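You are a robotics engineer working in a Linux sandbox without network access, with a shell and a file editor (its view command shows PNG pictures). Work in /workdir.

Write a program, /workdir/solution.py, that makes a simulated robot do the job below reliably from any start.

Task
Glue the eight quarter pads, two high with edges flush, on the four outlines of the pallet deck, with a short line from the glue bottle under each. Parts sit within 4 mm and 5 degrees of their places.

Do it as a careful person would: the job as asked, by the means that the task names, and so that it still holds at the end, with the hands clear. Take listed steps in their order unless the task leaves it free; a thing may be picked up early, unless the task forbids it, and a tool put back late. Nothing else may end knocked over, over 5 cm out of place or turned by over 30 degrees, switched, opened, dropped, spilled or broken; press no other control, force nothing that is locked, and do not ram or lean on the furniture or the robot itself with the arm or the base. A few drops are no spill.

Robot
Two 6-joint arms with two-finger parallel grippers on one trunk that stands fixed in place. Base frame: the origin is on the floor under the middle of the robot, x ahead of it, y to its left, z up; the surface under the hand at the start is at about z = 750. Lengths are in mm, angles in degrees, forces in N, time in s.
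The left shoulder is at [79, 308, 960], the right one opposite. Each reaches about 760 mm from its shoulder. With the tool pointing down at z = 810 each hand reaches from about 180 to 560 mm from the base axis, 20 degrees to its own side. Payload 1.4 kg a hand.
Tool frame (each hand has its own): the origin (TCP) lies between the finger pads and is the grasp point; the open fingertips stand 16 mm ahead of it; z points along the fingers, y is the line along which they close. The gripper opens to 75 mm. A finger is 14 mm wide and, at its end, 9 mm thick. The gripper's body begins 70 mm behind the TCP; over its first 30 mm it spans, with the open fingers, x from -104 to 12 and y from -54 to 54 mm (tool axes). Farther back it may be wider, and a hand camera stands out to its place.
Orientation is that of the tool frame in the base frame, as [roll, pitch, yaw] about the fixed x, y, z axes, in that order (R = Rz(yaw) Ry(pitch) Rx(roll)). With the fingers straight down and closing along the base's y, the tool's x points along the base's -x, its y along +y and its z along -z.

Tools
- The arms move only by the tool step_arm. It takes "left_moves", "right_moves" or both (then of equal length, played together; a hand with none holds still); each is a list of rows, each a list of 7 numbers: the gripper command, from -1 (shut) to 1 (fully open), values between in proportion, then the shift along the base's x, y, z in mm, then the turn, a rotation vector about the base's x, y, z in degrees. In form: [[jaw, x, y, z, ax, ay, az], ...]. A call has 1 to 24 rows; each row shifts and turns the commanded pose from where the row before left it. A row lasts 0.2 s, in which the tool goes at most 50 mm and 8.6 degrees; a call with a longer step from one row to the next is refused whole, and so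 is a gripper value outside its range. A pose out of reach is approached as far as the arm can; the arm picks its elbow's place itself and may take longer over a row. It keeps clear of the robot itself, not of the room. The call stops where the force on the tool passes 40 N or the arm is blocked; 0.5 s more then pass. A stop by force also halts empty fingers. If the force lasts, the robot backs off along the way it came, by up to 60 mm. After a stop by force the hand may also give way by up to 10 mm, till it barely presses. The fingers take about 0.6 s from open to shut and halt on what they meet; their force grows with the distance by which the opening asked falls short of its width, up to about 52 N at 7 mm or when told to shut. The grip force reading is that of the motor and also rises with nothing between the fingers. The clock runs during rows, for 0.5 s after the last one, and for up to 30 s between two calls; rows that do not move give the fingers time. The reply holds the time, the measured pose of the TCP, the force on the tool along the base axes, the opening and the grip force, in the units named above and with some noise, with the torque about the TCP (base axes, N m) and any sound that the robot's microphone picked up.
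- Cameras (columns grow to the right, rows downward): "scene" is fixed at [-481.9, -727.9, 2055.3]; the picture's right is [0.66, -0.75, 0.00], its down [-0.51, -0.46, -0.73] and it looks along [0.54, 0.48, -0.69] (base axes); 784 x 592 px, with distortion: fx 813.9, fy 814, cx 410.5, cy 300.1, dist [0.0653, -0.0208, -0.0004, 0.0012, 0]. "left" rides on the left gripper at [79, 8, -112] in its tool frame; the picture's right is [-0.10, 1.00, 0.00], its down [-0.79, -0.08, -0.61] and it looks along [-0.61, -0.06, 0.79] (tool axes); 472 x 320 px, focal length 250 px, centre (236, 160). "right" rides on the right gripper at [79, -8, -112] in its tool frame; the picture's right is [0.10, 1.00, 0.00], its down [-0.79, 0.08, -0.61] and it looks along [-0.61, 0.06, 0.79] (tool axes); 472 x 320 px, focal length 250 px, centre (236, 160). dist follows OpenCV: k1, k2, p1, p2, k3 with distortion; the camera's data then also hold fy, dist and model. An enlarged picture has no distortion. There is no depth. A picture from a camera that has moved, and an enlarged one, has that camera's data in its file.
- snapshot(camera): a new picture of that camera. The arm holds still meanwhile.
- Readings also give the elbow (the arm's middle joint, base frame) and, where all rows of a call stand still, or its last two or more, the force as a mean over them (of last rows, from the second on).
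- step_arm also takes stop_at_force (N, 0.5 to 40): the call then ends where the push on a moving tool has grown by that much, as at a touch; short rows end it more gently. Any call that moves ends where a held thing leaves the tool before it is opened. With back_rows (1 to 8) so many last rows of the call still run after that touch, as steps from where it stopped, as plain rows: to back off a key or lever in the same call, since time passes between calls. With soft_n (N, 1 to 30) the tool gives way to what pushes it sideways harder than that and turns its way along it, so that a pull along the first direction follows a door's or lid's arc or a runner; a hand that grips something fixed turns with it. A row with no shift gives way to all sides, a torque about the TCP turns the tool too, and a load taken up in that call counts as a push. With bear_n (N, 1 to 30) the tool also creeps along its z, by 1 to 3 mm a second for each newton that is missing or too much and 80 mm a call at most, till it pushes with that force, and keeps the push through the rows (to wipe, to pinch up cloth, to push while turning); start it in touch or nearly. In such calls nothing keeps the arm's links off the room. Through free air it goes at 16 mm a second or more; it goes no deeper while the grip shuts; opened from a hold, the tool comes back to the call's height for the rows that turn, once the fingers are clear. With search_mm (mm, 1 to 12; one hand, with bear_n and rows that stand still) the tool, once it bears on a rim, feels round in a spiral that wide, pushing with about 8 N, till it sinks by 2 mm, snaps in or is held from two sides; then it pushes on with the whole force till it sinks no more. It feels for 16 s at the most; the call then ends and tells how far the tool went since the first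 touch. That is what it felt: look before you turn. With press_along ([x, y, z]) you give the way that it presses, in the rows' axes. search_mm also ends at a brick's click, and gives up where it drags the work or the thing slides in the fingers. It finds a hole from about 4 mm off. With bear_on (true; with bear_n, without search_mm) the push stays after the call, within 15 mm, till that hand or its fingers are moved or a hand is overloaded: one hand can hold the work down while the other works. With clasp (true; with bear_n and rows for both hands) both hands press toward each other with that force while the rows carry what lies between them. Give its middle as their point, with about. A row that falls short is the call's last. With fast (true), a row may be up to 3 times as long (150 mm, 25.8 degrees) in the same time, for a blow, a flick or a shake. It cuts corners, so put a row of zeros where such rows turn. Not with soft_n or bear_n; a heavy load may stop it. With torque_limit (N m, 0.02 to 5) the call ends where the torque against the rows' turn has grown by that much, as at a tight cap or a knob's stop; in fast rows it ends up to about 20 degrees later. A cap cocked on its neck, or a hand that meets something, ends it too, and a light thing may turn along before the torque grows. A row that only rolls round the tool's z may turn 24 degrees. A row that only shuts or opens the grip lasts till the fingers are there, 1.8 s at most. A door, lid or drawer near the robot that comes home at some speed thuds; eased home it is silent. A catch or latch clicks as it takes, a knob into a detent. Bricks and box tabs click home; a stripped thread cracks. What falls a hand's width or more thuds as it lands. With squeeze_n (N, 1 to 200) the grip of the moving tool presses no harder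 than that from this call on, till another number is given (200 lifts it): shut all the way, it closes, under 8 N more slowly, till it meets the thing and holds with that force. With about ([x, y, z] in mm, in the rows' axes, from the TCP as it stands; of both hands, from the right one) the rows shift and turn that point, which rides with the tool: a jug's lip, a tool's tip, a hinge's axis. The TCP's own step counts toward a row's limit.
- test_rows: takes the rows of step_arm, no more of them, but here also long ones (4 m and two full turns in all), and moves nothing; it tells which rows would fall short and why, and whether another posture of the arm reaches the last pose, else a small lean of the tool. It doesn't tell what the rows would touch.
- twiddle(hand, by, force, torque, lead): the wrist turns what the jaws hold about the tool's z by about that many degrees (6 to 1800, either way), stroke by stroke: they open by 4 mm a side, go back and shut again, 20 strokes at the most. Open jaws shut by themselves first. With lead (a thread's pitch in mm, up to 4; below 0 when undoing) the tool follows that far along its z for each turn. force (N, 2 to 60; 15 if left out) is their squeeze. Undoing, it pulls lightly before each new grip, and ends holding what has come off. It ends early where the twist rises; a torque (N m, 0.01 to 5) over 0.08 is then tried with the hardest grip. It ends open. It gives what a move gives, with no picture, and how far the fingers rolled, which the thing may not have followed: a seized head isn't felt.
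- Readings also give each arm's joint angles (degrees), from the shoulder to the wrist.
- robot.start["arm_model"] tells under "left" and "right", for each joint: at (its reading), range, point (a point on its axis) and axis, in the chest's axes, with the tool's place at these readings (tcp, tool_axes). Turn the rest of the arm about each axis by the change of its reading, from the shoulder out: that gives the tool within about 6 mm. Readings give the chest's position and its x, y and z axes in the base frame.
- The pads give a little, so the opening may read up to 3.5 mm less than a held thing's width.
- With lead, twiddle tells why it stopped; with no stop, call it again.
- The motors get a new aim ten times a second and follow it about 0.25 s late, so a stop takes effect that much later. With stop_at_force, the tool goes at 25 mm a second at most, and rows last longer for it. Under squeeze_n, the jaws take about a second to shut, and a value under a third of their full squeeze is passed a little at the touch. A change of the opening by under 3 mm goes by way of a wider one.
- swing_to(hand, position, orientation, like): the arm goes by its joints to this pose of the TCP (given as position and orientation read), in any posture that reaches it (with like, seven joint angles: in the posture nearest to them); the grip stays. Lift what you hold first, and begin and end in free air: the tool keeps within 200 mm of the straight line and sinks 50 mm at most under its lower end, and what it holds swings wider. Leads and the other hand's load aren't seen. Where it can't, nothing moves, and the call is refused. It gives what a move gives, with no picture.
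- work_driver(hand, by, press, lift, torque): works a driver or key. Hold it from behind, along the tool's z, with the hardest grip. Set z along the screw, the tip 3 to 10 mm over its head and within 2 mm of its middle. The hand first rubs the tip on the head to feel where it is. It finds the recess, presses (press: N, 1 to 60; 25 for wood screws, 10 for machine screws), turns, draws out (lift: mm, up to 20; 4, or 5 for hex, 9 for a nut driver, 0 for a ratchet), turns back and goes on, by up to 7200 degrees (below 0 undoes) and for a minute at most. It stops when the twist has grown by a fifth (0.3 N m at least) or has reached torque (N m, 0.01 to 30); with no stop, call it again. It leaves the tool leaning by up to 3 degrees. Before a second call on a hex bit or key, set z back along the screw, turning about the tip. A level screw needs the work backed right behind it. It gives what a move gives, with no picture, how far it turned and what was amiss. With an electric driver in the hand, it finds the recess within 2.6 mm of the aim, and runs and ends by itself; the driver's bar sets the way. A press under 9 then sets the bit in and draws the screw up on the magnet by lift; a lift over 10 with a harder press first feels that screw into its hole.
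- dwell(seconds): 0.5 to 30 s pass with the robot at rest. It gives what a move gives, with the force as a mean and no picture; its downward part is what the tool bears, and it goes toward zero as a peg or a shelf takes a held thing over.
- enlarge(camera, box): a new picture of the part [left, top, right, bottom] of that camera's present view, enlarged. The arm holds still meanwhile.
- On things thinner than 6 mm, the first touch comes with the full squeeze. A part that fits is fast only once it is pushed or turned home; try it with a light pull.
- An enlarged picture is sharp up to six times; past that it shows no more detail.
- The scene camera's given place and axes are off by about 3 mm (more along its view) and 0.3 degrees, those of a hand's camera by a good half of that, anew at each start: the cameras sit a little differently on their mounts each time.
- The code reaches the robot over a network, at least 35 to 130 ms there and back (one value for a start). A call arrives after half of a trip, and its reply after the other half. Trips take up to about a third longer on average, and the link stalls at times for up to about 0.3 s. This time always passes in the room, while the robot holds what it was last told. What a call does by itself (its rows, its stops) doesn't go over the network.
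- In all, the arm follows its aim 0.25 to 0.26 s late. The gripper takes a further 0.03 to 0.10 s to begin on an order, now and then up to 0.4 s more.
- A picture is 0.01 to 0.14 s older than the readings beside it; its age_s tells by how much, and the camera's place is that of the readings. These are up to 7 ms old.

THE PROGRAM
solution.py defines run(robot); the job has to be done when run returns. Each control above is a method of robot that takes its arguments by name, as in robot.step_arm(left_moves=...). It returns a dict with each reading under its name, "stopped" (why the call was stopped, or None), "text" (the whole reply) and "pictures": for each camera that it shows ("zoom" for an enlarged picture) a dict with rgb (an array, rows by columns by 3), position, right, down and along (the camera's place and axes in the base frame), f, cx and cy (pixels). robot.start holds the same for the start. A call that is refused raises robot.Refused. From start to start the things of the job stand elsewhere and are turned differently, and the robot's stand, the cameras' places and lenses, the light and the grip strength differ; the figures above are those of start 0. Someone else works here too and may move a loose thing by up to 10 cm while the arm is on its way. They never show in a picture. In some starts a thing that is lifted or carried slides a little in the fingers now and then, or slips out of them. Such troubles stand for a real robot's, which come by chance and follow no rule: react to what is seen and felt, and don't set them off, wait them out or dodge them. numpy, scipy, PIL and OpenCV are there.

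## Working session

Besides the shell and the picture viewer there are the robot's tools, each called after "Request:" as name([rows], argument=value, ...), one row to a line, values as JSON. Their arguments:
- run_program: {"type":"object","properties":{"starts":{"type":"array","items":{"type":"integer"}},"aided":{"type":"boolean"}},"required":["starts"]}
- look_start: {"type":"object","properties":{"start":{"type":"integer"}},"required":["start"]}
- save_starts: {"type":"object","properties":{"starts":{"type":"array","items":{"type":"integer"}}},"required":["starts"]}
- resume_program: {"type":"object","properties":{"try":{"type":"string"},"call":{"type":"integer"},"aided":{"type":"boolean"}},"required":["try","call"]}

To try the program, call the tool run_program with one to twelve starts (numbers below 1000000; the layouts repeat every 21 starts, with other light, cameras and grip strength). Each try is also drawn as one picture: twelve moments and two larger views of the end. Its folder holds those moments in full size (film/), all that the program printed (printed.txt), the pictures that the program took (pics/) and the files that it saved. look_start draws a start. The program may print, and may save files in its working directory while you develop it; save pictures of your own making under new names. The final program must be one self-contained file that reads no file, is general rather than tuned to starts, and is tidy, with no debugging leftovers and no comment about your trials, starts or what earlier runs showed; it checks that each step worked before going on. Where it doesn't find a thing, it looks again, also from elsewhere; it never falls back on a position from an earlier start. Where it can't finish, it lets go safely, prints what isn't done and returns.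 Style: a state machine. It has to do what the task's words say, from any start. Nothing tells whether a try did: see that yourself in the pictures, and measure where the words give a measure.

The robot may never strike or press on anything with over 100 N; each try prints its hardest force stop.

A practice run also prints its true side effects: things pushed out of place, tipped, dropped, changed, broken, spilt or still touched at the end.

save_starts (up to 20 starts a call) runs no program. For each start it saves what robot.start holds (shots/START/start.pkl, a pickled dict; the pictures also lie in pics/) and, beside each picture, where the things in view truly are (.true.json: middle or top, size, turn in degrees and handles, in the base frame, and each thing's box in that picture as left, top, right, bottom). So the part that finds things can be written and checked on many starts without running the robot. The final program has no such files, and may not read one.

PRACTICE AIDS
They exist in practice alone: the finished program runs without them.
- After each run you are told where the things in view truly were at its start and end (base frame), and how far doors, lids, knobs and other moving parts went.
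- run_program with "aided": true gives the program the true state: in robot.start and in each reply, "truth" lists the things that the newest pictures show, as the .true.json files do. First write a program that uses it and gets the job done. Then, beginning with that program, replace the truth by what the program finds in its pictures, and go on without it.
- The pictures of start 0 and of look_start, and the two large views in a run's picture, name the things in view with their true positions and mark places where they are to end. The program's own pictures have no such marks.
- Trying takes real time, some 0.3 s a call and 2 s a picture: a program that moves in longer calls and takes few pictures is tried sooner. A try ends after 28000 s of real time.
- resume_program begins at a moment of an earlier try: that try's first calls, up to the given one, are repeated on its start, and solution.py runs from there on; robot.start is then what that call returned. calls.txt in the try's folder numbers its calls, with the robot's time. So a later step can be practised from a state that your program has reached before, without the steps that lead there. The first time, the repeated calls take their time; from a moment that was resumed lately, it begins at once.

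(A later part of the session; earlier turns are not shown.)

```bash
cd /workdir; ls; ls src dev; wc -l src/*; cat src/10_base* src/20_vision*
```

```text
dev
pics
runs
shots
solution.py
src
start0
tmp
dev:
__pycache__
an1.pkl
an1.py
an2.py
an3.py
an4.py
an5.py
b_collect.py
b_test.py
b_test2.py
build.sh
cal.pkl
e1.py
e2.py
e_bond.py
e_bond2.py
ed.py
f1.py
f2.py
f3.py
f4.py
f5.py
g1.py
g2.py
g3.py
g_collect.py
g_show.py
g_test.py
job.py
l_collect.py
l_test.py
l_test2.py
l_test3.py
l_test4.py
layouts.py
lib0.py
lint.py
logwrap.py
m1.py
m10.py
m11.py
m2.py
m3.py
m4.py
m5.py
m6.py
m7.py
m8.py
m9.py
m_collect.py
m_lib.py
reach.py
rect.py
resume.py
s_test.py
t1.py
t10.py
t11.py
t12.py
t13.py
t14.py
t15.py
t16.py
t17.py
t18.py
t19.py
t2.py
t20.py
t21.py
t22.py
t23.py
t24.py
t25.py
t26.py
t27.py
t3.py
t4.py
t5.py
t6.py
t7.py
t8.py
t9.py
t_cal.py
t_deck0.py
t_det.py
t_det2.py
t_plan.py
t_sight.py
util.py
vis0.py
x_body.py
x_collect.py
x_exp1.py
x_far.py
x_look.py
x_plate.py
x_probe.py
x_run.py
x_steps.py

src:
10_base.py
20_vision.py
30_arm.py
40_plan.py
50_job.py
  248 src/10_base.py
  393 src/20_vision.py
  309 src/30_arm.py
  463 src/40_plan.py
  464 src/50_job.py
 1877 total
"""Glue eight quarter pads, two high and flush, on the four outlines of the pallet deck.

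The job is a state machine (class Job, at the end). Lengths are in mm and angles in degrees.
Poses are 4 x 4 matrices in the base frame; most helpers also take stacks of them.
"""
import re
from collections import namedtuple
from dataclasses import dataclass
from itertools import product

import cv2
import numpy as np
from numpy.linalg import inv, norm
from scipy.optimize import least_squares, linear_sum_assignment
from scipy.spatial.transform import Rotation

# ------------------------------------------------------------------------------------ the things

TABLE = 750.0
PAD = np.array([50.0, 26.5, 15.0])          # half sizes; a pad's frame lies in its middle
LINER = 1.2                                 # the thickness of its top and bottom sheets
DECK = np.array([150.0, 100.0, 7.5])        # half sizes; the deck's frame lies on its top
DECK_TOP = 773.0
OUTLINES = [(x, y) for y in (61.5, -61.5) for x in (-88.0, 88.0)]
OUTLINE = (51.5, 28.0)                      # half sizes, to the middle of the printed line
BOTTLE_RADIUS = 21.0                        # the bottle's frame lies at its tip, which points down
BOTTLE_LENGTH = 142.0
LABEL = (78.0, 128.0)                       # the black band, measured from the tip
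HOLDER_FLOOR, HOLDER_RIM = 768.0, 821.0
BENCH = ((-425.0, 470.0), (-150.0, 380.0))  # the free work top round the deck, in the deck's frame


class Trouble(Exception):
    """A step didn't work as it should."""


# -------------------------------------------------------------------------------------- geometry

X, Y, Z = 0, 1, 2


def shift(x=0.0, y=0.0, z=0.0):
    offset = np.stack(np.broadcast_arrays(x, y, z), -1)
    pose = np.tile(np.eye(4), offset.shape[:-1] + (1, 1))
    pose[..., :3, 3] = offset
    return pose


def turn(axis, degrees):
    angle = np.radians(degrees)
    pose = np.tile(np.eye(4), np.shape(angle) + (1, 1))
    i, j = (axis + 1) % 3, (axis + 2) % 3
    pose[..., i, i] = pose[..., j, j] = np.cos(angle)
    pose[..., j, i], pose[..., i, j] = np.sin(angle), -np.sin(angle)
    return pose


def twist(step):
    """The pose for a shift and a rotation vector (six numbers)."""
    step = np.asarray(step, float)
    pose = shift(*step[..., :3].T)
    pose[..., :3, :3] = Rotation.from_rotvec(step[..., 3:], degrees=True).as_matrix()
    return pose


def untwist(pose):
    rotation = Rotation.from_matrix(pose[..., :3, :3]).as_rotvec(degrees=True)
    return np.concatenate([pose[..., :3, 3], rotation], -1)


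def step_between(a, b):
    """The shift and the turn, along the base axes, that lead from one pose to another."""
    step = untwist(b @ inv(a))
    step[..., :3] = b[..., :3, 3] - a[..., :3, 3]
    return step


def apply(pose, points):
    return np.asarray(points) @ np.swapaxes(pose[..., :3, :3], -1, -2) + pose[..., None, :3, 3]


def flat(x, y, z, yaw=0.0):
    return shift(x, y, z) @ turn(Z, yaw)


def heading(vector):
    return np.degrees(np.arctan2(vector[..., 1], vector[..., 0]))


def levelled(pose, z):
    return flat(pose[0, 3], pose[1, 3], z, heading(pose[:3, 0]))


def apart(a, b):
    """The distance between two poses as seen from above."""
    return norm(a[..., :2, 3] - b[..., :2, 3], axis=-1)


def likeness(poses, others):
    """For each pose: 1 for each of the others that it equals, and less for one that it is near to."""
    return sum(np.exp(-norm((poses - other)[..., :3, :] * [90, 90, 90, 1], axis=(-2, -1)) / 35) for other in others)


def raised(pose, by):
    return shift(z=by) @ pose


def combinations(*values):
    return np.array(list(product(*values)), float).T


def pointing(tilt):
    """Fingers down and leaning towards +x by tilt, with the camera on the -x side."""
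    return turn(Y, 180.0 - np.asarray(tilt))


# An upright solid in its own frame: a box of half sizes `half`, its sides rounded out by `radius`.
Solid = namedtuple("Solid", "pose half radius", defaults=(0.0,))


def block(frame, xs, ys, zs):
    low, high = np.array([xs, ys, zs], float).T
    return Solid(frame @ shift(*(low + high) / 2), (high - low) / 2)


def column(place, radius, bottom, top):
    middle = shift(place[0, 3], place[1, 3], (bottom + top) / 2)
    return Solid(middle, np.array([0.0, 0.0, (top - bottom) / 2]), radius)


def distance(points, solids):
    """The signed distance from each point to the nearest of the solids."""
    def outside(a, b):
        return np.hypot(np.maximum(a, 0), np.maximum(b, 0)) + np.minimum(np.maximum(a, b), 0)

    nearest = np.full(points.shape[:-1], np.inf)
    for pose, half, radius in solids:
        d = np.abs((points - pose[:3, 3]) @ pose[:3, :3]) - half
        nearest = np.minimum(nearest, outside(outside(d[..., 0], d[..., 1]) - radius, d[..., 2]))
    return nearest


def rim(half, spacing, gap=0.0):
    """Points along the sides of a rectangle at z = 0, and their outward normals."""
    points, normals = [], []
    for axis, sign in product((X, Y), (-1, 1)):
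        length = half[1 - axis] - gap
        for along in np.linspace(-length, length, int(2 * length / spacing) + 1):
            normals.append(sign * np.eye(3)[axis])
            points.append(normals[-1] * half[axis] + np.eye(3)[1 - axis] * along)
    return np.array(points), np.array(normals)


# ------------------------------------------------------------------------------------ kinematics

UPPER_ARM, FOREARM, FOREARM_BEND = 264.0, np.hypot(245, 60), np.degrees(np.arctan2(60, 245))
WRIST_TO_TCP = shift(44.0, 0.0, 166.3)
LONGEST_SPAN = 513.5        # from shoulder to forearm's end; the elbow is never quite straight
JOINT_RANGE = np.array([[-148, -88, FOREARM_BEND + 12, -86, 3, -117], [173, 118, 173, 86, 177, 117]])
JOINT_STIFFNESS = np.array([80, 80, 80, 10, 10, 10.0])      # N m per radian
JOINT_FRICTION = np.array([0.24, 0.72, 0.52, 0.46, 0.28, 0.38])   # as a lag in degrees
FINGERTIP = 16.0
SHELF = block(np.eye(4), (-78, 161), (-431, 431), (802, 864))    # the robot's own shoulder plate


def finger(sign, opening):
    """The corners of one finger's cross-sections, in the tool frame."""
    sections = ((FINGERTIP, -7, 7, 9), (0, -12, 7, 9), (-22, -32, 9, 13), (-46, -56, 11, 20), (-70, -80, 12, 27))
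    return np.array([(x, sign * (opening / 2 + y), z)
                     for z, back, front, thick in sections for x in (back, front) for y in (0, thick)])


class Chain:
    """The kinematics of one arm (side 1: left, -1: right), whose stand may be a little off."""

    def __init__(self, side, stand_error=np.zeros(6)):
        self.side = side
        self.stand = shift(60.0, 300.0 * side, 960.0) @ twist(stand_error)

    def links(self, q):
        """The frames of shoulder, elbow, forearm's end, wrist and tool."""
        q = np.moveaxis(np.asarray(q), -1, 0)
        shoulder = self.stand @ turn(Z, -self.side * q[0]) @ shift(20.0)
        elbow = shoulder @ turn(Y, q[1]) @ shift(z=UPPER_ARM)
        forearm = elbow @ turn(Y, q[2] - 90) @ shift(245.0, 0.0, 60.0)
        wrist = forearm @ turn(Y, q[3] - 90) @ shift(z=-74.0)
        hand = wrist @ turn(X, self.side * (q[4] - 90)) @ turn(Z, self.side * q[5]) @ turn(Y, 180.0)
        return shoulder, elbow, forearm, wrist, hand @ WRIST_TO_TCP

    def forward(self, q):
        return self.links(q)[-1]

    def inverse(self, pose):
        """The joint angles for a tool pose; out of reach, the arm is stretched towards it."""
        def corner(a, b, opposite):
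            return np.degrees(np.arccos(np.clip((a * a + b * b - opposite ** 2) / (2 * a * b), -1, 1)))

        hand = inv(self.stand) @ pose @ inv(WRIST_TO_TCP)
        wrist = hand[..., :3, 3]
        swing = heading(wrist)
        r = turn(Z, -swing) @ hand @ turn(Y, 180.0)
        pitch = np.arctan2(r[..., 0, 2], r[..., 2, 2])
        lean = -np.degrees(np.arcsin(np.clip(r[..., 1, 2], -1, 1)))
        spin = np.degrees(np.arctan2(r[..., 1, 0], r[..., 1, 1]))
        out = norm(wrist[..., :2], axis=-1) - 20 + 74 * np.sin(pitch)
        up = wrist[..., 2] + 74 * np.cos(pitch)
        span = np.minimum(np.hypot(out, up), LONGEST_SPAN)
        shoulder = np.degrees(np.arctan2(out, up)) - corner(UPPER_ARM, span, FOREARM)
        elbow = 180 - corner(UPPER_ARM, FOREARM, span) + FOREARM_BEND
        nod = np.degrees(pitch) - shoulder - elbow + 180
        return np.stack([-self.side * swing, shoulder, elbow, nod, 90 + self.side * lean, self.side * spin], -1)

    def weight_moments(self, q):
        """How hard the arm's own weight bears on each joint, in rough units."""
        frames = self.links(q)
        r = [(frame[..., :3, 3] * frames[0][..., :3, 0]).sum(-1) / 100 for frame in frames]
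        masses = [((r[0] + r[1]) / 2, 1.4), ((r[1] + r[2]) / 2, 1.0), (r[3], 0.8), ((r[3] + r[4]) / 2, 0.7)]
        moments = [sum((at - r[j]) * mass for at, mass in masses[j:]) for j in range(3)]
        sideways = 0.6 * self.side * (frames[4][..., :3, 2] * frames[0][..., :3, 1]).sum(-1)
        return np.stack([0 * sideways, *moments, sideways, 0 * sideways], -1)

    def give(self, q, force, point):
        """How far the joints give way when the hand exerts a force at a point of the tool frame."""
        places = apply(self.forward(q[:, None] + np.vstack([np.zeros(6), 0.01 * np.eye(6)])), [point])[:, :, 0]
        levers = (places[:, 1:] - places[:, :1]) / np.radians(0.01) / 1000
        return np.degrees(levers @ np.asarray(force, float) / JOINT_STIFFNESS)

    def guard_gap(self, q, opening):
        """How far the fingers are from where the robot, which goes by its motors, shuns its own shelf."""
        sections = np.reshape([finger(sign, opening) for sign in (-1, 1)], (2, 5, 4, 3))
        points = np.linspace(sections[:, :-1], sections[:, 1:], 3).reshape(-1, 3)
        points[:, X] *= np.where(points[:, X] < 0, 1.2, 0.6)
        return distance(apply(self.forward(q), points), [SHELF]).min(-1) - 7.5

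    def clearance(self, q, opening, solids, load=None):
        """The gap between the solids and balls that cover the arm, its hand and what that holds."""
        shoulder, elbow, forearm, wrist, tool = self.links(q)
        hand = [(*point, 1.5) for sign in (-1, 1) for point in finger(sign, opening)]
        hand += [(x, y, -87, 21) for x in (-88, -60, -32, -4) for y in (-45, -15, 15, 45)]
        hand += [(-44, 0, -128, 42), (-44, 0, -166, 42), (40, 0, -115, 16), (84, 0, -119, 29)]
        hand = np.array(hand, float) if load is None else np.vstack([hand, load])
        centres = np.concatenate([apply(tool, hand[:, :3]), apply(wrist, [(55, 0, 0)]), apply(elbow, [(0, 0, 0)]),
                                  apply(forearm, [(0, 0, 0), (-70, 0, 0), (-140, 0, 0)])], -2)
        upper_arm = np.linspace(raised(shoulder, -90.0)[..., :3, 3], elbow[..., :3, 3], 8, axis=-2)
        camera = apply(tool, [(84, 0, -119)])
        camera_gap = np.minimum(norm(upper_arm - camera, axis=-1).min(-1) - 104, camera[..., 0, Z] - 26 - TABLE)
        return np.minimum((distance(centres, solids) - np.r_[hand[:, 3], 44, 50, 45, 40, 40]).min(-1), camera_gap)


# ---------------------------------------------------------------------------------------- vision

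# Points on the edges of a model, with the way along each edge, the way out, and what it looks like.
Edges = namedtuple("Edges", "points along outward respond")
Fit = namedtuple("Fit", "pose shown found information")


def camera_pose(picture):
    pose = shift(*picture["position"])
    pose[:3, :3] = np.array([picture["right"], picture["down"], picture["along"]]).T
    return pose


def shape_of(solid):
    """Points all over the box round a solid."""
    return apply(solid.pose, combinations(*[np.linspace(-1, 1, 7)] * 3).T * (solid.half + [solid.radius, solid.radius, 0]))


class View:
    """A picture, the pose of its camera, and the part of it that the robot's own hand leaves free."""

    def __init__(self, picture, camera, body, fingers):
        self.rgb = np.asarray(picture["rgb"], np.float32)
        self.camera, self.eye = camera, camera[:3, 3]
        self.focal = np.array([picture["f"], picture.get("fy", picture["f"])])
        self.centre = np.array([picture["cx"], picture["cy"]]) - 0.5
        self.dist = picture.get("dist", np.zeros(5))
        self.frame = np.zeros(self.rgb.shape[:2], np.uint8)
        self.frame[3:-3, 3:-3] = 1
        self.beyond_body = self.without(body, self.frame)
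        self.free = self.without(fingers, self.beyond_body)

    def pixels(self, points):
        local = (points - self.eye) @ self.camera[:3, :3]
        ray = np.clip(local[..., :2] / np.maximum(local[..., 2:], 1.0), -3, 3)
        u, v = ray[..., 0], ray[..., 1]
        k1, k2, p1, p2, k3 = self.dist
        r = np.minimum(u * u + v * v, 0.6)
        gain = 1 + r * (k1 + r * (k2 + r * k3))
        bent = np.stack([u * gain + 2 * p1 * u * v + p2 * (r + 2 * u * u),
                         v * gain + 2 * p2 * u * v + p1 * (r + 2 * v * v)], -1)
        return bent * self.focal + self.centre

    def without(self, shapes, mask=None, margin=2):
        """The free part of the picture, less these convex shapes (each a set of points) and a margin."""
        mask = (self.free if mask is None else mask).copy()
        for shape in shapes:
            ahead = shape[(shape - self.eye) @ self.camera[:3, 2] > 0]
            if len(ahead):
                outline = cv2.convexHull(np.round(self.pixels(ahead)).astype(np.int32))
                cv2.fillConvexPoly(mask, outline, 0)
                cv2.polylines(mask, [outline], True, 0, 2 * margin + 1)
        return mask

    def sample(self, image, pixels):
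        grid = pixels.reshape(-1, pixels.shape[-2], 2).astype(np.float32)
        return cv2.remap(image, grid, None, cv2.INTER_LINEAR).reshape(pixels.shape[:-1] + image.shape[2:])

    def shows(self, points, mask=None):
        return self.sample(self.free if mask is None else mask, self.pixels(points)) > 0

    def cardboard(self):
< truncated lines 434-491 >
...(across * out).sum(1, keepdims=True))
    steps = np.arange(-reach - 3, reach + 3.1, 0.5)
    grid = at[:, None] + steps[:, None] * across[:, None]
    profiles = sum(view.sample(view.rgb, grid + k * along[:, None]) for k in (-1.5, 0, 1.5)) / 3
    response = edges.respond(cv2.GaussianBlur(profiles, (7, 1), 1.2))
    steps = steps[6:-6]
    peak = (response * np.exp(-0.5 * (steps / reach) ** 2)).argmax(1)
    near = response * (np.abs(np.arange(len(steps)) - peak[:, None]) <= 4)
    weight = np.maximum(near - 0.5 * near.max(1, keepdims=True), 0)
    found = (weight.sum(1) > 0) & (peak > 0) & (peak < len(steps) - 1)
    offset = (weight * steps).sum(1) / (weight.sum(1) + 1e-9)
    moved = view.pixels(apply(pose @ twist(np.eye(6) * 0.01), edges.points))
    slope = ((moved - at) * across).sum(-1).T / 0.01
    return offset[found], slope[found]


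def track(view, pose, model, spread, reaches=(8, 5, 3, 2.5)):
    """Fit a model to the picture. `model(pose)` lists its edges in view; `spread` is the doubt
    about the given pose, for the shift along and the turn about its own axes."""
    prior = np.diag(1 / (np.asarray(spread, float) + 1e-4) ** 2)
    state = np.zeros(6)
    for reach in reaches:
        now = pose @ twist(state)
        groups = [edges for edges in model(now) if len(edges.points)]
        if not groups:
            return Fit(pose, 0, 0, prior)
        offset, slope = (np.concatenate(part) for part in zip(*[measure(view, now, e, reach) for e in groups]))
        step, scale = np.zeros(6), float(reach)
        for _ in range(6):
            weight = 1 / (1 + ((offset - slope @ step) / scale) ** 2) ** 2
            information = slope.T @ (slope * weight[:, None]) + prior
            step = np.linalg.solve(information, slope.T @ (offset * weight) - prior @ state)
            scale = max(0.7 * scale, reach / 3)
        state += step
    found = int((np.abs(offset - slope @ step) < 1.0).sum())
    return Fit(pose @ twist(state), sum(len(edges.points) for edges in groups), found, information)


def flat_edges(view, pose, points, normals, respond, mask):
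    keep = view.shows(apply(pose, points), mask)
    return Edges(points[keep], np.cross([0, 0, 1.0], normals[keep]), normals[keep], respond)


def outline_edges(view, frame, place, mask=None):
    """The printed outline round `place`, which is given in `frame`."""
    points, normals = rim(OUTLINE, 4.0, 3.0)
    return flat_edges(view, frame, apply(place, points), normals, printed_line, mask)


def foot_edges(view, frame, place, mask):
    """The outer edge of an outline, which is all that shows of it round a laid pad."""
    points, normals = rim(np.add(OUTLINE, 1.3), 4.0, 3.0)
    return flat_edges(view, frame, apply(place, points), -normals, cardboard_edge, mask)


def top_edges(view, frame, pad=np.eye(4), mask=None):
    """The edges of the top of a pad, whose pose is given in `frame`."""
    points, normals = rim(PAD, 4.0, 3.0)
    return flat_edges(view, frame, apply(pad @ shift(z=PAD[Z]), points), normals @ pad[:3, :3].T, cardboard_edge, mask)


def by_contrast(view, frame, edges):
    """Split the edges of a top into strong ones, over a side face in view, and those that may be faint."""
    points, along, outward, _ = edges
    towards = apply(inv(frame), [view.eye]) - points
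    strong = (towards * outward).sum(1) > 0.12 * norm(towards, axis=1)
    return [Edges(points[strong] - [0, 0, LINER / 2], along[strong], outward[strong], cardboard_edge),
            Edges(points[~strong], along[~strong], outward[~strong], faint_edge)]


def rectangles(view, evidence, plane, area, half, cell, least):
    """Rectangles in an area of a level plane that the evidence (an image, -1 to 1) fills, best first."""
    xs, ys = (np.arange(low - 60, high + 60, cell) for low, high in area)
    points = apply(plane, np.stack(np.broadcast_arrays(xs, ys[:, None], 0.0), -1))
    steep = view.eye[Z] - plane[Z, 3] > 0.25 * norm(points - view.eye, axis=-1)
    plan = (view.sample(evidence, view.pixels(points)) * steep).astype(np.float32)
    size = int(norm(half[:2]) / cell) + 5
    u, v = np.meshgrid(*[np.arange(-size, size + 1) * cell] * 2)
    angles = np.arange(0, 180, 10.0)
    scores = []
    for angle in np.radians(angles):
        beyond = np.maximum(np.abs(u * np.cos(angle) + v * np.sin(angle)) - half[X],
                            np.abs(v * np.cos(angle) - u * np.sin(angle)) - half[Y])
        inside, round_it = beyond < 0, (beyond > 0.5 * cell) & (beyond < 3 * cell)
        pattern = inside / inside.sum() - 0.6 * round_it / round_it.sum()
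        scores.append(cv2.filter2D(plan, -1, pattern.astype(np.float32), borderType=cv2.BORDER_CONSTANT))
    best, which = np.max(scores, 0), np.argmax(scores, 0)
    found = []
    while best.max() > least and len(found) < 14:
        row, col = np.unravel_index(best.argmax(), best.shape)
        found.append(plane @ flat(xs[col], ys[row], 0.0, angles[which[row, col]]))
        best[np.hypot(xs - xs[col], ys[:, None] - ys[row]) < 1.7 * half[Y]] = -1
    return found


def fit_deck(view, guess):
    """The bare deck near a rough guess, by its four outlines; None if they aren't there."""
    def model(pose):
        return [outline_edges(view, pose, shift(x, y)) for x, y in OUTLINES]

    starts = [guess @ shift(x, y) for x, y in ((0, 0), (12, 0), (-12, 0), (0, 12), (0, -12))]
    fits = [track(view, start, model, (30, 30, 20, 4, 4, 6), (12, 12, 8, 5, 3, 2.5)) for start in starts]
    fit = max(fits, key=lambda fit: fit.found)
    return fit if fit.found > max(110, 0.5 * fit.shown) else None


def deck_candidates(view):
    """Large cardboard rectangles within the robot's reach, with their y axes away from it."""
    found = rectangles(view, view.cardboard() * view.free, shift(z=DECK_TOP), ((0, 750), (-750, 750)), DECK + 8, 7.0, 0.3)
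    found = [pose for pose in found if norm(pose[:2, 3]) < 720][:3]
    return [pose if pose[:2, 1] @ pose[:2, 3] > 0 else pose @ turn(Z, 180.0) for pose in found]


def fit_pad(view, guess, spread=(15, 15, 2, 0.3, 0.3, 15), reaches=(8, 5, 3, 2.5), mask=None, least=42):
    """A loose pad near a guess; None unless most of its top's edges are found."""
    fit = track(view, guess, lambda pose: [top_edges(view, pose, mask=mask)], spread, reaches)
    if fit.found < max(least, 0.7 * fit.shown):
        return None
    points, normals = rim(PAD, 10.0, 6.0)
    towards = apply(inv(fit.pose), [view.eye]) - points
    facing = (towards * normals).sum(1) > 0.2 * norm(towards, axis=1)
    top = view.sample(view.rgb, view.pixels(apply(fit.pose, points - 8 * normals + [0, 0, PAD[Z]])))[:, 0]
    sides = view.sample(view.rgb, view.pixels(apply(fit.pose, points)))[facing, 0]
    return fit if len(sides) == 0 or np.median(sides) < 0.75 * np.median(top) else None


def search(view, guess, edges, spread, rate):
    """Find a model far from a guess, by trying many poses and closing in on the best of them.
    `rate(inside, outside)` tells how much two colours look like the two sides of its edges."""
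    random, spread = np.random.default_rng(0), np.asarray(spread, float)
    image = cv2.GaussianBlur(view.rgb, (0, 0), 0.7)
    best = np.zeros((1, 6))
    for scatter, gap in ((1.0, 6.0), (0.35, 4.5), (0.2, 3.0), (0.12, 2.0), (0.07, 1.5), (0.04, 1.5)):
        states = best[random.integers(len(best), size=1500)] + scatter * spread * random.normal(size=(1500, 6))
        states[:len(best)] = best
        poses = guess @ twist(states)
        at = view.pixels(apply(poses, edges.points))
        along = view.pixels(apply(poses, edges.points + edges.along)) - at
        across = along[..., ::-1] * [gap, -gap] / (norm(along, axis=-1, keepdims=True) + 1e-9)
        across *= np.sign(((view.pixels(apply(guess, edges.points + edges.outward)) - view.pixels(apply(guess, edges.points)))
                           * across[0]).sum(-1, keepdims=True))
        scores = rate(view.sample(image, at - across), view.sample(image, at + across)).mean(1)
        order = np.argsort(0.004 * ((states / (spread + 1e-6)) ** 2).sum(1) - scores)[:40]
        best = states[order]
    return guess @ twist(best[0]), scores[order[0]]


def cardboard_rim(inside, outside):
    tinted = np.clip((orange(inside) / (inside[..., 0] + 8) - 0.25) / 0.15, 0, 1)
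    return tinted * np.tanh(norm(np.log((outside + 8) / (inside + 8)), axis=-1) / 0.5)


def held_edges(view, pose):
    """The edges of a held pad: those of its top and, where its near end shows, of both liners there."""
    points, along, outward, _ = top_edges(view, pose, mask=view.beyond_body)
    if apply(inv(pose), [view.eye])[0, X] < -PAD[X]:
        points[outward[:, X] < 0, Z] -= LINER
    if apply(inv(pose), [view.eye])[0, X] < -PAD[X] - 10:
        low = np.linspace(-PAD, PAD * [-1, 1, -1], 22)[1:-1]
        low = low[view.shows(apply(pose, low), view.frame)]
        points, along, outward = map(np.vstack, ((points, low), (along, 0 * low + [0, 1, 0]), (outward, 0 * low + [0, 0, -1])))
    return Edges(points, along, outward, cardboard_end)


def fit_held_pad(view, guess):
    """The pad between the fingers, where it should be or else slid some way."""
    pose, score = search(view, guess, held_edges(view, guess), (3.0, 1.0, 6.0, 0.4, 6.0, 0.5), cardboard_rim)
    fit = track(view, pose, lambda pose: [held_edges(view, pose)], (1.5, 0.5, 1.5, 0.3, 1.0, 0.3), (3, 2.5, 2))
    return fit if score > 0.4 and fit.found >= 0.4 * fit.shown else None


def pad_has_slid(view, pose, tolerance):
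    """Whether the near end of a pad's top is farther than so many pixels from where it was."""
    points, along, outward, respond = held_edges(view, pose)
    near = outward[:, X] < 0
    if near.sum() < 6 or apply(inv(pose), [view.eye])[0, X] > -PAD[X] - 10:
        return False
    offsets, _ = measure(view, pose, Edges(points[near], along[near], outward[near], respond), tolerance + 2)
    return (np.abs(offsets) < tolerance).sum() < 0.5 * near.sum()


def pad_lies_at(view, pose, mask):
    """Whether the edges of a pad's top show at this pose, where its dark sides set them off."""
    edges = by_contrast(view, pose, top_edges(view, pose, mask=mask))[0]
    return len(edges.points) >= 6 and (np.abs(measure(view, pose, edges, 7)[0]) < 4).sum() >= 0.5 * len(edges.points)


def glue_on(view, surface):
    """For each millimetre along a pad's place, how many across it are white."""
    x, y = np.meshgrid(np.arange(-45.0, 46), np.arange(-22.0, 23))
    colour = view.sample(view.rgb, view.pixels(apply(surface, np.stack([x, y, 0 * x + 1], -1))))
    blue = colour[..., 2] / (colour[..., 0] + 1)
    return ((blue > np.median(blue) + 0.2) & (colour[..., 2] > 1.25 * np.median(colour[..., 2]))).sum(0)


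def bottle_edges(view, pose, pivot=0.0):
    """The two ends of the bottle's black band and the bottle's sides, in a frame `pivot` above its tip."""
    eye = apply(inv(pose), [view.eye])[0]
    edge_on = np.degrees(np.arccos(BOTTLE_RADIUS / max(norm(eye[:2]), BOTTLE_RADIUS)))
    ends = combinations(np.linspace(-0.75, 0.75, 13) * edge_on, LABEL)
    sides = combinations((-edge_on, edge_on), np.r_[56:76:3, 82:126:5])
    groups = []
    for (angle, z), respond in ((ends, label_edge), (sides, faint_edge)):
        frames = flat(0.0, 0.0, z - pivot, heading(eye) + angle) @ shift(BOTTLE_RADIUS)
        frames = frames[view.shows(apply(pose, frames[:, :3, 3]))]
        radial, around, up, points = np.moveaxis(frames[:, :3], -1, 0)
        away = up * np.sign(points[:, Z:] + pivot - np.mean(LABEL))
        groups.append(Edges(points, around, away, respond) if respond is label_edge else Edges(points, up, radial, respond))
    return groups


def shade(view, bottles, heights):
    """For each of these poses of the bottle, how light its near side is at those heights."""
    facing = bottles @ turn(Z, heading(apply(inv(bottles), [view.eye])[:, 0]))
    z, angle = combinations(heights, np.radians([-50, -17, 17, 50]))
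    points = apply(facing, np.c_[BOTTLE_RADIUS * np.cos(angle), BOTTLE_RADIUS * np.sin(angle), z])
    return np.percentile(view.sample(view.rgb, view.pixels(points)).mean(-1), 40, axis=1)


def fit_bottle(view, guess, spread=(15, 15, 1.5, 0.3, 0.3, 0), reaches=(8, 5, 3, 2.5), share=0.7):
    fit = track(view, guess, lambda pose: bottle_edges(view, pose), spread, reaches)
    return fit if fit.found >= max(20, share * fit.shown) else None


def fit_held_bottle(view, guess):
    """The bottle between the fingers, where it should be or else slid and turned some way."""
    pivot = LABEL[1] - 20
    hinge = inv(guess)[:3, :3] @ view.tool[:3, Y]
    fits = []
    for pitch in (0, -10, 10):
        poses = guess @ shift(z=pivot) @ twist([0, 0, 0, *pitch * hinge]) @ shift(z=np.arange(-44.0, 12) - pivot)
        body = np.min([shade(view, poses, [LABEL[0] - below]) for below in (2, 6, 10)], 0)
        start = poses[np.argmax(body / (shade(view, poses, [LABEL[0] + 2, LABEL[0] + 5]) + 15))]
        fits.append(track(view, start @ shift(z=pivot), lambda pose: bottle_edges(view, pose, pivot),
                          (4, 2, 4, 1.5, 5, 0), (12, 8, 5, 3, 2.5)))
        if fits[0].found >= max(30, 0.85 * fits[0].shown):
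            break
    fit = max(fits, key=lambda fit: fit.found - 0.5 * fit.shown)
    return fit._replace(pose=fit.pose @ shift(z=-pivot)) if fit.found >= max(20, 0.55 * fit.shown) else None


def find_bottle(view, deck):
    """The bottle, upright in its holder, anywhere on the bench; None if the picture doesn't show it."""
    x, y = combinations(*[np.arange(*span, 4.0) for span in BENCH])
    tips = apply(deck, np.c_[x, y, 0 * x + HOLDER_FLOOR - DECK_TOP])
    caps = (tips + [0, 0, BOTTLE_LENGTH]).reshape(len(np.unique(x)), -1, 3)
    colour = view.sample(view.rgb, view.pixels(caps)).reshape(-1, 3)
    tips = tips[view.shows(caps).ravel() & (colour.min(1) > 0.7 * colour.max(1)) & (colour.min(1) > 110)]
    if not len(tips):
        return None
    poses = shift(*tips.T)
    band = np.maximum(shade(view, poses, [LABEL[0] + 5, LABEL[0] + 9]), shade(view, poses, [LABEL[1] - 5, LABEL[1] - 9]))
    score = np.minimum(shade(view, poses, [LABEL[0] - 6]), shade(view, poses, [LABEL[1] + 6])) / (band + 15)
    for _ in range(3):
        best = poses[score.argmax()]
        fit = fit_bottle(view, best) if score.max() > 1.3 else None
        if fit and fit.shown > 45:
            return fit
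        score[apart(poses, best) < 25] = 0
    return None


def find_pads(view, deck, hidden=()):
    """The pads that lie flat on the bench, as far as the picture shows them beside the hidden shapes."""
    mask = view.without(hidden)
    evidence = view.cardboard() * view.without([shape_of(Solid(deck, DECK + [10, 12, -7]))], mask)
    found = []
    for top in rectangles(view, evidence, levelled(deck, TABLE + 2 * PAD[Z]), BENCH, PAD, 4.0, 0.65):
        fit = fit_pad(view, raised(top, -PAD[Z]), mask=mask)
        if fit and all(apart(fit.pose, other) > 45 for other in found):
            found.append(fit.pose)
    return found
```

```bash
cd /workdir; sed -n 55,125p src/20_vision.py
```

```text
    def sample(self, image, pixels):
        grid = pixels.reshape(-1, pixels.shape[-2], 2).astype(np.float32)
        return cv2.remap(image, grid, None, cv2.INTER_LINEAR).reshape(pixels.shape[:-1] + image.shape[2:])

    def shows(self, points, mask=None):
        return self.sample(self.free if mask is None else mask, self.pixels(points)) > 0

    def cardboard(self):
        """From -1 to 1 for each pixel: how much it looks like a lit cardboard top."""
        rgb = cv2.GaussianBlur(self.rgb, (0, 0), 0.8)
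        amount = orange(rgb)
        tinted = amount > 0.35 * rgb[..., 0] + 5
        bright = np.percentile(amount[tinted], 92) if tinted.any() else 255.0
        return (np.clip((amount / bright - 0.35) * 5, 0, 1) * tinted * 2 - 1).astype(np.float32)


def orange(rgb):
    return rgb[..., 0] - rgb[..., 2]


# Each of the next five rates every place along colour profiles that cross an edge outwards
# (two samples a pixel); zero means "not here".

def printed_line(profiles):
    level = np.log(profiles[..., 0] + 5)
    dip = np.minimum(level[:, :-12], level[:, 12:]) - level[:, 6:-6]
    tinted = orange(profiles) > 0.3 * profiles[..., 0] + 5
    return dip * (dip > 0.03) * tinted[:, :-12] * tinted[:, 12:]


def cardboard_edge(profiles):
    amount = orange(profiles)
    inside = amount[:, 3:-9]
    drop = inside - amount[:, 9:-3]
    sharp = (drop > 0.13 * inside + 3) & (amount[:, :-12] > 0.55 * amount.max(1, keepdims=True))
    sharp &= amount[:, :-12] > 0.3 * profiles[:, :-12, 0] + 5
    passed = np.cumsum((np.cumsum(sharp, 1) > 0) & ~sharp, 1) > 0
    return drop * (sharp & ~passed)


def cardboard_end(profiles):
    amount = orange(profiles)
    drop = amount[:, 4:-8] - amount[:, 8:-4]
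    return drop * (drop > 0.12 * amount[:, 4:-8] + 2.5)


def faint_edge(profiles):
    level = np.log(profiles + 8)
    step = norm(level[:, 8:-4] - level[:, 4:-8], axis=-1)
    return np.sqrt(step) * (step > 0.05)


def label_edge(profiles):
    level = profiles.mean(-1)
    rise = level[:, 9:-3] - level[:, 3:-9]
    return rise * (rise > 0.2 * level[:, 3:-9] + 4) / (level[:, :-12] + 30)


def measure(view, pose, edges, reach):
    """For the edges found within `reach` pixels: how far off they lie, and how a twist moves them."""
    at = view.pixels(apply(pose, edges.points))
    along = view.pixels(apply(pose, edges.points + 0.1 * edges.along)) - at
    along /= norm(along, axis=1, keepdims=True) + 1e-9
    across = along[:, ::-1] * [1, -1]
    out = view.pixels(apply(pose, edges.points + 0.1 * edges.outward)) - at
    across *= np.sign((across * out).sum(1, keepdims=True))
    steps = np.arange(-reach - 3, reach + 3.1, 0.5)
    grid = at[:, None] + steps[:, None] * across[:, None]
    profiles = sum(view.sample(view.rgb, grid + k * along[:, None]) for k in (-1.5, 0, 1.5)) / 3
    response = edges.respond(cv2.GaussianBlur(profiles, (7, 1), 1.2))
```

```bash
cd /workdir; cat src/30_arm.py
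```

```text
# ------------------------------------------------------------------------------------------ arms

OPEN = 75.0
SHOULDER = np.eye(6)[1]
Load = namedtuple("Load", "balls weight middle")     # in the frame of the thing that is held
LOADS = {"pad": Load(np.array([(x, y, 0, 15) for x in (-38, -13, 13, 38) for y in (-14, 14)]), 0.2, (0, 0, 0)),
         "bottle": Load(np.array([(0, 0, 9, 9), (0, 0, 24, 16), *[(0, 0, z, 23) for z in range(45, 126, 20)]]), 1.7, (0, 0, 80))}
Sighting = namedtuple("Sighting", "arm reading rising deck doubt")   # the deck in the camera's frame


class Arm:
    """One arm. The poses given to it and by it are true ones, as far as it is calibrated."""

    # Its errors: the joints' zeros, their sag and their play, the camera's mount, the arm's stand.
    USUAL = np.r_[[0] * 6, 0, 0.04, 0, 0.1, 0.2, 0, 0.12, [0.05] * 5, [0] * 12]
    DOUBT = np.r_[1.0, 1.0, 1.0, 2.5, 1.5, 2.5, 0.01, 0.04, 0.04, 0.3, 0.3, 0.01, [0.05] * 6,
                  [2.0] * 3, [0.2] * 3, 4.0, 4.0, 2.0, 0.6, 0.6, 0.01]

    def __init__(self, robot, hand):
        self.robot, self.hand = robot, hand
        self.side = 1 if hand == "left" else -1
        self.motors = self.chain = Chain(self.side)
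        self.errors = self.USUAL.copy()
        self.reply = robot.start
        self.aim = self.read_pose()
        self.mount = inv(self.aim) @ camera_pose(robot.start["pictures"][hand])
        self.lead = np.zeros(6)              # what the joints' aims need beyond their friction
        self.rising = np.zeros(6, int)       # the way each joint went last
        self.slack = np.zeros(6)             # how much of its friction each joint's aim has taken up
        self.jaw = OPEN
        self.holding = None                  # "pad" or "bottle"
        self.in_hand = None                  # its pose in the tool frame
        self.taken_from = None               # its pose before it was lifted
        self.mishaps = []                    # the poses at which something went wrong
        self.rest = self.motors.stand @ turn(Z, 60.0 * self.side) @ shift(250.0, 0.0, 60.0) @ pointing(20.0)

    # -- readings

    def read_pose(self):
        pose = shift(*self.reply[f"{self.hand}_position"])
        pose[:3, :3] = Rotation.from_euler("xyz", self.reply[f"{self.hand}_orientation"], degrees=True).as_matrix()
        return pose

    def deviation(self, reading, rising, errors):
        """What to add to the motors' readings to get the true joint angles."""
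        return errors[:6] + errors[6:12] * self.motors.weight_moments(reading) - errors[12:18] * (2 * rising - 1)

    def tool_and_camera(self, reading, rising, errors):
        tool = Chain(self.side, errors[24:]).forward(reading + self.deviation(reading, rising, errors))
        return tool, tool @ self.mount @ twist(errors[18:24])

    @property
    def q(self):
        reading = self.motors.inverse(self.read_pose())
        return reading + self.deviation(reading, self.rising, self.errors)

    @property
    def pose(self):
        return self.chain.forward(self.q)

    @property
    def limits(self):
        return JOINT_RANGE + self.errors[:6]

    @property
    def opening(self):
        return self.reply[f"{self.hand}_gripper_width"]

    def look(self):
        picture = self.robot.snapshot(camera=self.hand)["pictures"][self.hand]
        reading = self.motors.inverse(self.read_pose())
        tool, camera = self.tool_and_camera(reading, self.rising, self.errors)
        body = shape_of(block(np.eye(4), (-104, 12), (-54, 54), (-100, -70)))
        fingers = [apply(tool, finger(sign, self.opening)) for sign in (-1, 1)]
        view = View(picture, camera, [apply(tool, body), shape_of(SHELF)], fingers)
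        view.reading, view.tool = reading, tool
        return view

    def effort(self, poses, opening, solids):
        """A cost for each pose that grows near the joints' limits and the solids; inf where it can't be."""
        q = self.chain.inverse(poses)
        margin = np.minimum(q - self.limits[0], self.limits[1] - q).min(-1)
        cost = np.full(margin.shape, np.inf)
        within = margin > 3
        if within.any():
            q = q[within]
            room = self.chain.clearance(q, opening, solids)
            near = (poses[within][:, X, 3] < 320) & (room > 0)
            room[near] = np.minimum(room[near], self.motors.guard_gap(q[near] - self.errors[:6], min(opening, 56)))
            strain = 30 * np.exp(-margin[within] / 7) + 40 * np.exp((JOINT_RANGE[0, 2] - q[:, 2]) / 12)
            cost[within] = np.where(room > 0, 25 * np.exp(-np.abs(room) / 5) + strain, np.inf)
        return cost + 30 * likeness(poses, self.mishaps)

    # -- motion

    def send(self, steps, **options):
        """Play the steps; long ones are split into rows."""
        rows = []
        for step in steps:
            parts = int(max(norm(step[:3]) / 49, norm(step[3:]) / 8.4)) + 1
            rows += [[2 * self.jaw / OPEN - 1, *(step / parts).tolist()]] * parts
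        while rows:
            try:
                self.reply = self.robot.step_arm(**{f"{self.hand}_moves": rows[:24]}, **options)
            except self.robot.Refused as refusal:
                raise Trouble(f"a move was refused: {refusal}") from None
            if self.reply["stopped"]:
                self.aim = self.read_pose()
                raise Trouble(f"the {self.hand} arm was stopped: {self.reply['stopped']}")
            short = re.search(r"out of reach.*?row (\d+).*?short by ([\d.]+) mm and ([\d.]+)", self.reply["text"])
            played = int(short[1]) if short else 24      # a row that falls short is a call's last
            for row in rows[:played]:
                self.move_aim(row[1:])
            if short:
                self.take_back(float(short[2]), float(short[3]))
            rows = rows[played:]

    def move_aim(self, step):
        turned = twist([0, 0, 0, *step[3:]]) @ self.aim
        turned[:3, 3] = self.aim[:3, 3] + step[:3]
        self.aim = turned

    def take_back(self, millimetres, degrees):
        """Where a row falls short by so much, the robot puts its aim back to what it can reach."""
        reached = self.motors.forward(self.motors.inverse(self.read_pose()) + self.slack + self.lead)
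        step = step_between(self.aim, reached).reshape(2, 3)
        self.move_aim((step * np.minimum(1, np.c_[[millimetres, degrees]] / (norm(step, axis=1, keepdims=True) + 1e-9))).ravel())
        if millimetres > 12 or degrees > 8:
            raise Trouble(f"a pose is out of the {self.hand} arm's reach")

    def aim_at(self, angles):
        """Take the motors' aims through these joint angles, and give the arm time to get there."""
        poses = np.concatenate([self.aim[None], self.motors.forward(np.clip(angles, *JOINT_RANGE))])
        self.send(np.vstack([step_between(poses[:-1], poses[1:]), np.zeros((1, 6))]))

    def paced(self, path, speed):
        """Joint angles along a path, one set for each row: `speed` mm a row, eased at both ends."""
        poses = self.chain.forward(path)
        steps = step_between(poses[:-1], poses[1:])
        turns = np.maximum(norm(steps[:, 3:], axis=1), np.abs(np.diff(path, axis=0)).max(1))
        cost = np.maximum(norm(steps[:, :3], axis=1) / speed, turns / min(7.5, speed / 4))
        gone = np.r_[0, np.cumsum(cost + 1e-9)]
        rows = np.arange(int(gone[-1]) + (3 if gone[-1] > 1 else 2))
        shares = np.cumsum(np.minimum(1, np.minimum((rows + 1) / 1.8, (len(rows) - rows) / 2.8)))
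        return np.stack([np.interp(shares / shares[-1] * gone[-1], gone, joint) for joint in path.T], -1)

    def follow(self, path, speed, push=None, at=(0, 0, 0)):
        """Go along a path of joint angles, with the aims led ahead by what friction and load take.
        `push` is the force to exert at the point `at` of the tool frame, where the move touches."""
        rows, last = self.paced(path, speed), self.q
        rising = []
        for q in rows:
            moves = np.abs(q - last) > 0.03
            self.rising = np.where(moves, q > last, self.rising)
            last = np.where(moves, q, last)
            rising.append(self.rising)
        rising = np.array(rising)
        aims = rows - self.deviation(rows - self.errors[:6], rising, self.errors) + (2 * rising - 1) * JOINT_FRICTION
        if self.holding:
            load = LOADS[self.holding]
            aims += self.chain.give(rows, (0, 0, load.weight), apply(self.in_hand, [load.middle])[0])
        if push is not None:
            aims += self.chain.give(rows, push, at)
        self.slack = (2 * self.rising - 1) * JOINT_FRICTION
        self.aim_at(aims + self.lead)
        if push is None:
            self.lead = np.clip(self.lead + 0.7 * np.clip(rows[-1] - self.q, -0.8, 0.8), -1.6, 1.6)

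    def line(self, *goals, speed=20.0, **contact):
        """Move the tool straight to one pose after the other."""
        shares = np.linspace(0, 1, 16)[:, None]
        poses = [a @ twist(shares * untwist(inv(a) @ b)) for a, b in zip((self.pose, *goals), goals)]
        self.follow(np.clip(self.chain.inverse(np.concatenate(poses)), *self.limits), speed, **contact)

    def settle(self, goal, within):
        """Make up for what the last move fell short of its goal."""
        for _ in range(3):
            if norm(step_between(self.pose, goal)[:3]) > within:
                self.line(goal, speed=8.0)

    def dip(self, height):
        """The turn of the shoulder that lowers the tool by so much."""
        return np.degrees(height / (apart(self.pose, self.chain.stand) - 20))

    def above(self, goal, height):
        """The pose from which the shoulder alone lowers the tool to the goal."""
        return self.chain.forward(self.chain.inverse(goal) - self.dip(height) * SHOULDER)

    def nudge(self, turns, share, steps=1):
        """Turn joints a little, taking up that share of their friction. A joint that is to stand
        still has its aim put in the middle of its friction, so that it doesn't creep."""
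        slack = np.where(turns * self.slack > 0, self.slack, share * np.sign(turns) * JOINT_FRICTION)
        start = self.motors.inverse(self.aim) + slack - self.slack
        self.rising, self.slack = np.where(turns, turns > 0, self.rising), slack
        self.aim_at(start + np.linspace(1 / steps, 1, steps)[:, None] * turns)

    def trims(self, goal):
        """The turns of the shoulder and of the wrist that lead to a goal close by, and the wrist's share of the way."""
        joints, needs = np.eye(6)[[1, 3, 4, 5]], [X, Y, Z, 5]
        effects = step_between(self.pose[None], self.chain.forward(self.q + 0.01 * joints))[:, needs] / 0.01
        turns = np.linalg.solve(effects.T, step_between(self.pose, goal)[needs])
        return turns[0], turns[1:] @ joints[1:], norm(turns[1:] @ effects[1:])

    def line_up(self, goal, height, within):
        """Stop so high above a goal close by, where the shoulder alone would lower the tool to it."""
        for attempt in range(8):
            drop, wrist, miss = self.trims(goal)
            drop -= self.dip(height)
            drop *= abs(drop) > self.dip(0.4 * height)
            if miss < within + 0.08 * attempt and not drop and not self.slack[[0, 2]].any():
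                break
            wrist *= np.abs(wrist) > [0, 0, 0, 0.08, 0.12, 0.45]
            self.nudge(0.75 * wrist + 0.8 * drop * SHOULDER, 0.7)

    def touch_down(self, goal):
        """Lower the tool by the shoulder alone, till it is at the goal or gets no lower."""
        for _ in range(4):
            drop = self.trims(goal)[0]
            self.nudge((max(drop, 0.0) + self.dip(1.5)) * SHOULDER, 1.0, 2)
            if not self.dip(0.7) < self.trims(goal)[0] < drop - self.dip(0.4) and self.trims(goal)[0] < self.dip(2.5):
                break

    def press(self, force):
        """Bear straight down on what the tool touches."""
        self.aim_at(self.motors.inverse(self.aim) + self.chain.give(self.q[None], (0, 0, -force), (0, 0, 0)))

    def travel(self, goal, solids, speed=45.0):
        """Go to a pose by the lowest way that clears the solids."""
        start, end = self.q, np.clip(self.chain.inverse(goal), *self.limits)
        u = np.linspace(0, 1, 61)
        across = self.chain.forward(start + np.clip((u[:, None] - 0.12) / 0.76, 0, 1) * (end - start))
        arch = np.clip(np.minimum(u, 1 - u) / 0.22, 0, 1)
        least_lack, way, balls = np.inf, None, None
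        if self.holding:
            balls = LOADS[self.holding].balls
            balls = np.c_[apply(self.in_hand, balls[:, :3]), balls[:, 3]]
        for height in (0, 25, 50, 80, 120, 170, 230):
            path = np.clip(self.chain.inverse(raised(across, height * arch)), *self.limits)
            room = self.chain.clearance(path, max(self.jaw, self.opening), solids, balls)
            lack = (np.minimum(14, np.minimum(room[0] + 80 * u, room[-1] + 80 * (1 - u)) - 1) - room).max()
            if lack < least_lack - 1:
                least_lack, way = lack, path
            if lack <= 0:
                break
        if least_lack > 12:
            raise Trouble(f"no free way for the {self.hand} arm")
        self.follow(way, speed)
        if np.abs(self.q - way[-1]).max() > 2.5:
            self.line(goal)

    def grip(self, opening, squeeze=25.0):
        self.jaw = opening
        self.send(np.zeros((2, 6)), squeeze_n=squeeze)

    def take_hold(self, thing, pose, slack=2.5):
        """Shut the fingers on a pad or the bottle, which is at that pose."""
        width, squeeze = (2 * PAD[Y], 30.0) if thing == "pad" else (2 * BOTTLE_RADIUS, 200.0)
        self.grip(0.0, squeeze)
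        if not width - 5 < self.opening < width + slack:
            raise Trouble(f"the fingers shut to {self.opening:.0f} mm, not on the {thing}")
        self.holding, self.in_hand, self.taken_from = thing, inv(self.pose) @ pose, pose

    def look_at_hold(self):
        view = self.look()
        if self.opening < 35:
            raise Trouble(f"the {self.holding} has left the fingers")
        return view

    def tool_for(self, pose):
        """The tool's pose that puts the held thing at that pose."""
        return pose @ inv(self.in_hand)

    def let_go(self, opening):
        self.holding = self.in_hand = None
        self.grip(opening)
        if self.opening < opening - 6:
            raise Trouble("the fingers don't open")

    def wait(self, seconds):
        self.reply = self.robot.dwell(seconds=float(np.clip(seconds, 0.5, 30)))


def calibrate(arms, sightings, deck):
    """Fit the arms' errors and the deck's pose to sightings of the deck; returns that pose."""
    arms = [arm for arm in arms if any(sighting.arm is arm for sighting in sightings)]
    floor = np.diag([0.5, 0.5, 0.4, 0.08, 0.08, 0.08]) ** 2

    def unpack(x):
        return deck @ flat(x[0], x[1], 0.0, x[2]), x[3:].reshape(len(arms), -1)

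    def residuals(x):
        pose, scores = unpack(x)
        parts = [x[3:]]
        for arm, score in zip(arms, scores):
            readings, rising, seen, doubt = map(np.array, zip(*[s[1:] for s in sightings if s.arm is arm]))
            _, cameras = arm.tool_and_camera(readings, rising, Arm.USUAL + score * Arm.DOUBT)
            error = untwist(inv(cameras @ seen) @ pose)
            error = np.linalg.solve(np.linalg.cholesky(doubt + floor), error[..., None]).ravel()
            parts.append(error / (1 + (error / 6) ** 2) ** 0.25)
        return np.concatenate(parts)

    start = np.r_[0, 0, 0, np.ravel([(arm.errors - Arm.USUAL) / Arm.DOUBT for arm in arms])]
    deck, scores = unpack(least_squares(residuals, start, ftol=1e-4).x)
    for arm, score in zip(arms, scores):
        arm.errors = Arm.USUAL + score * Arm.DOUBT
        arm.chain = Chain(arm.side, arm.errors[24:])
    return deck
```

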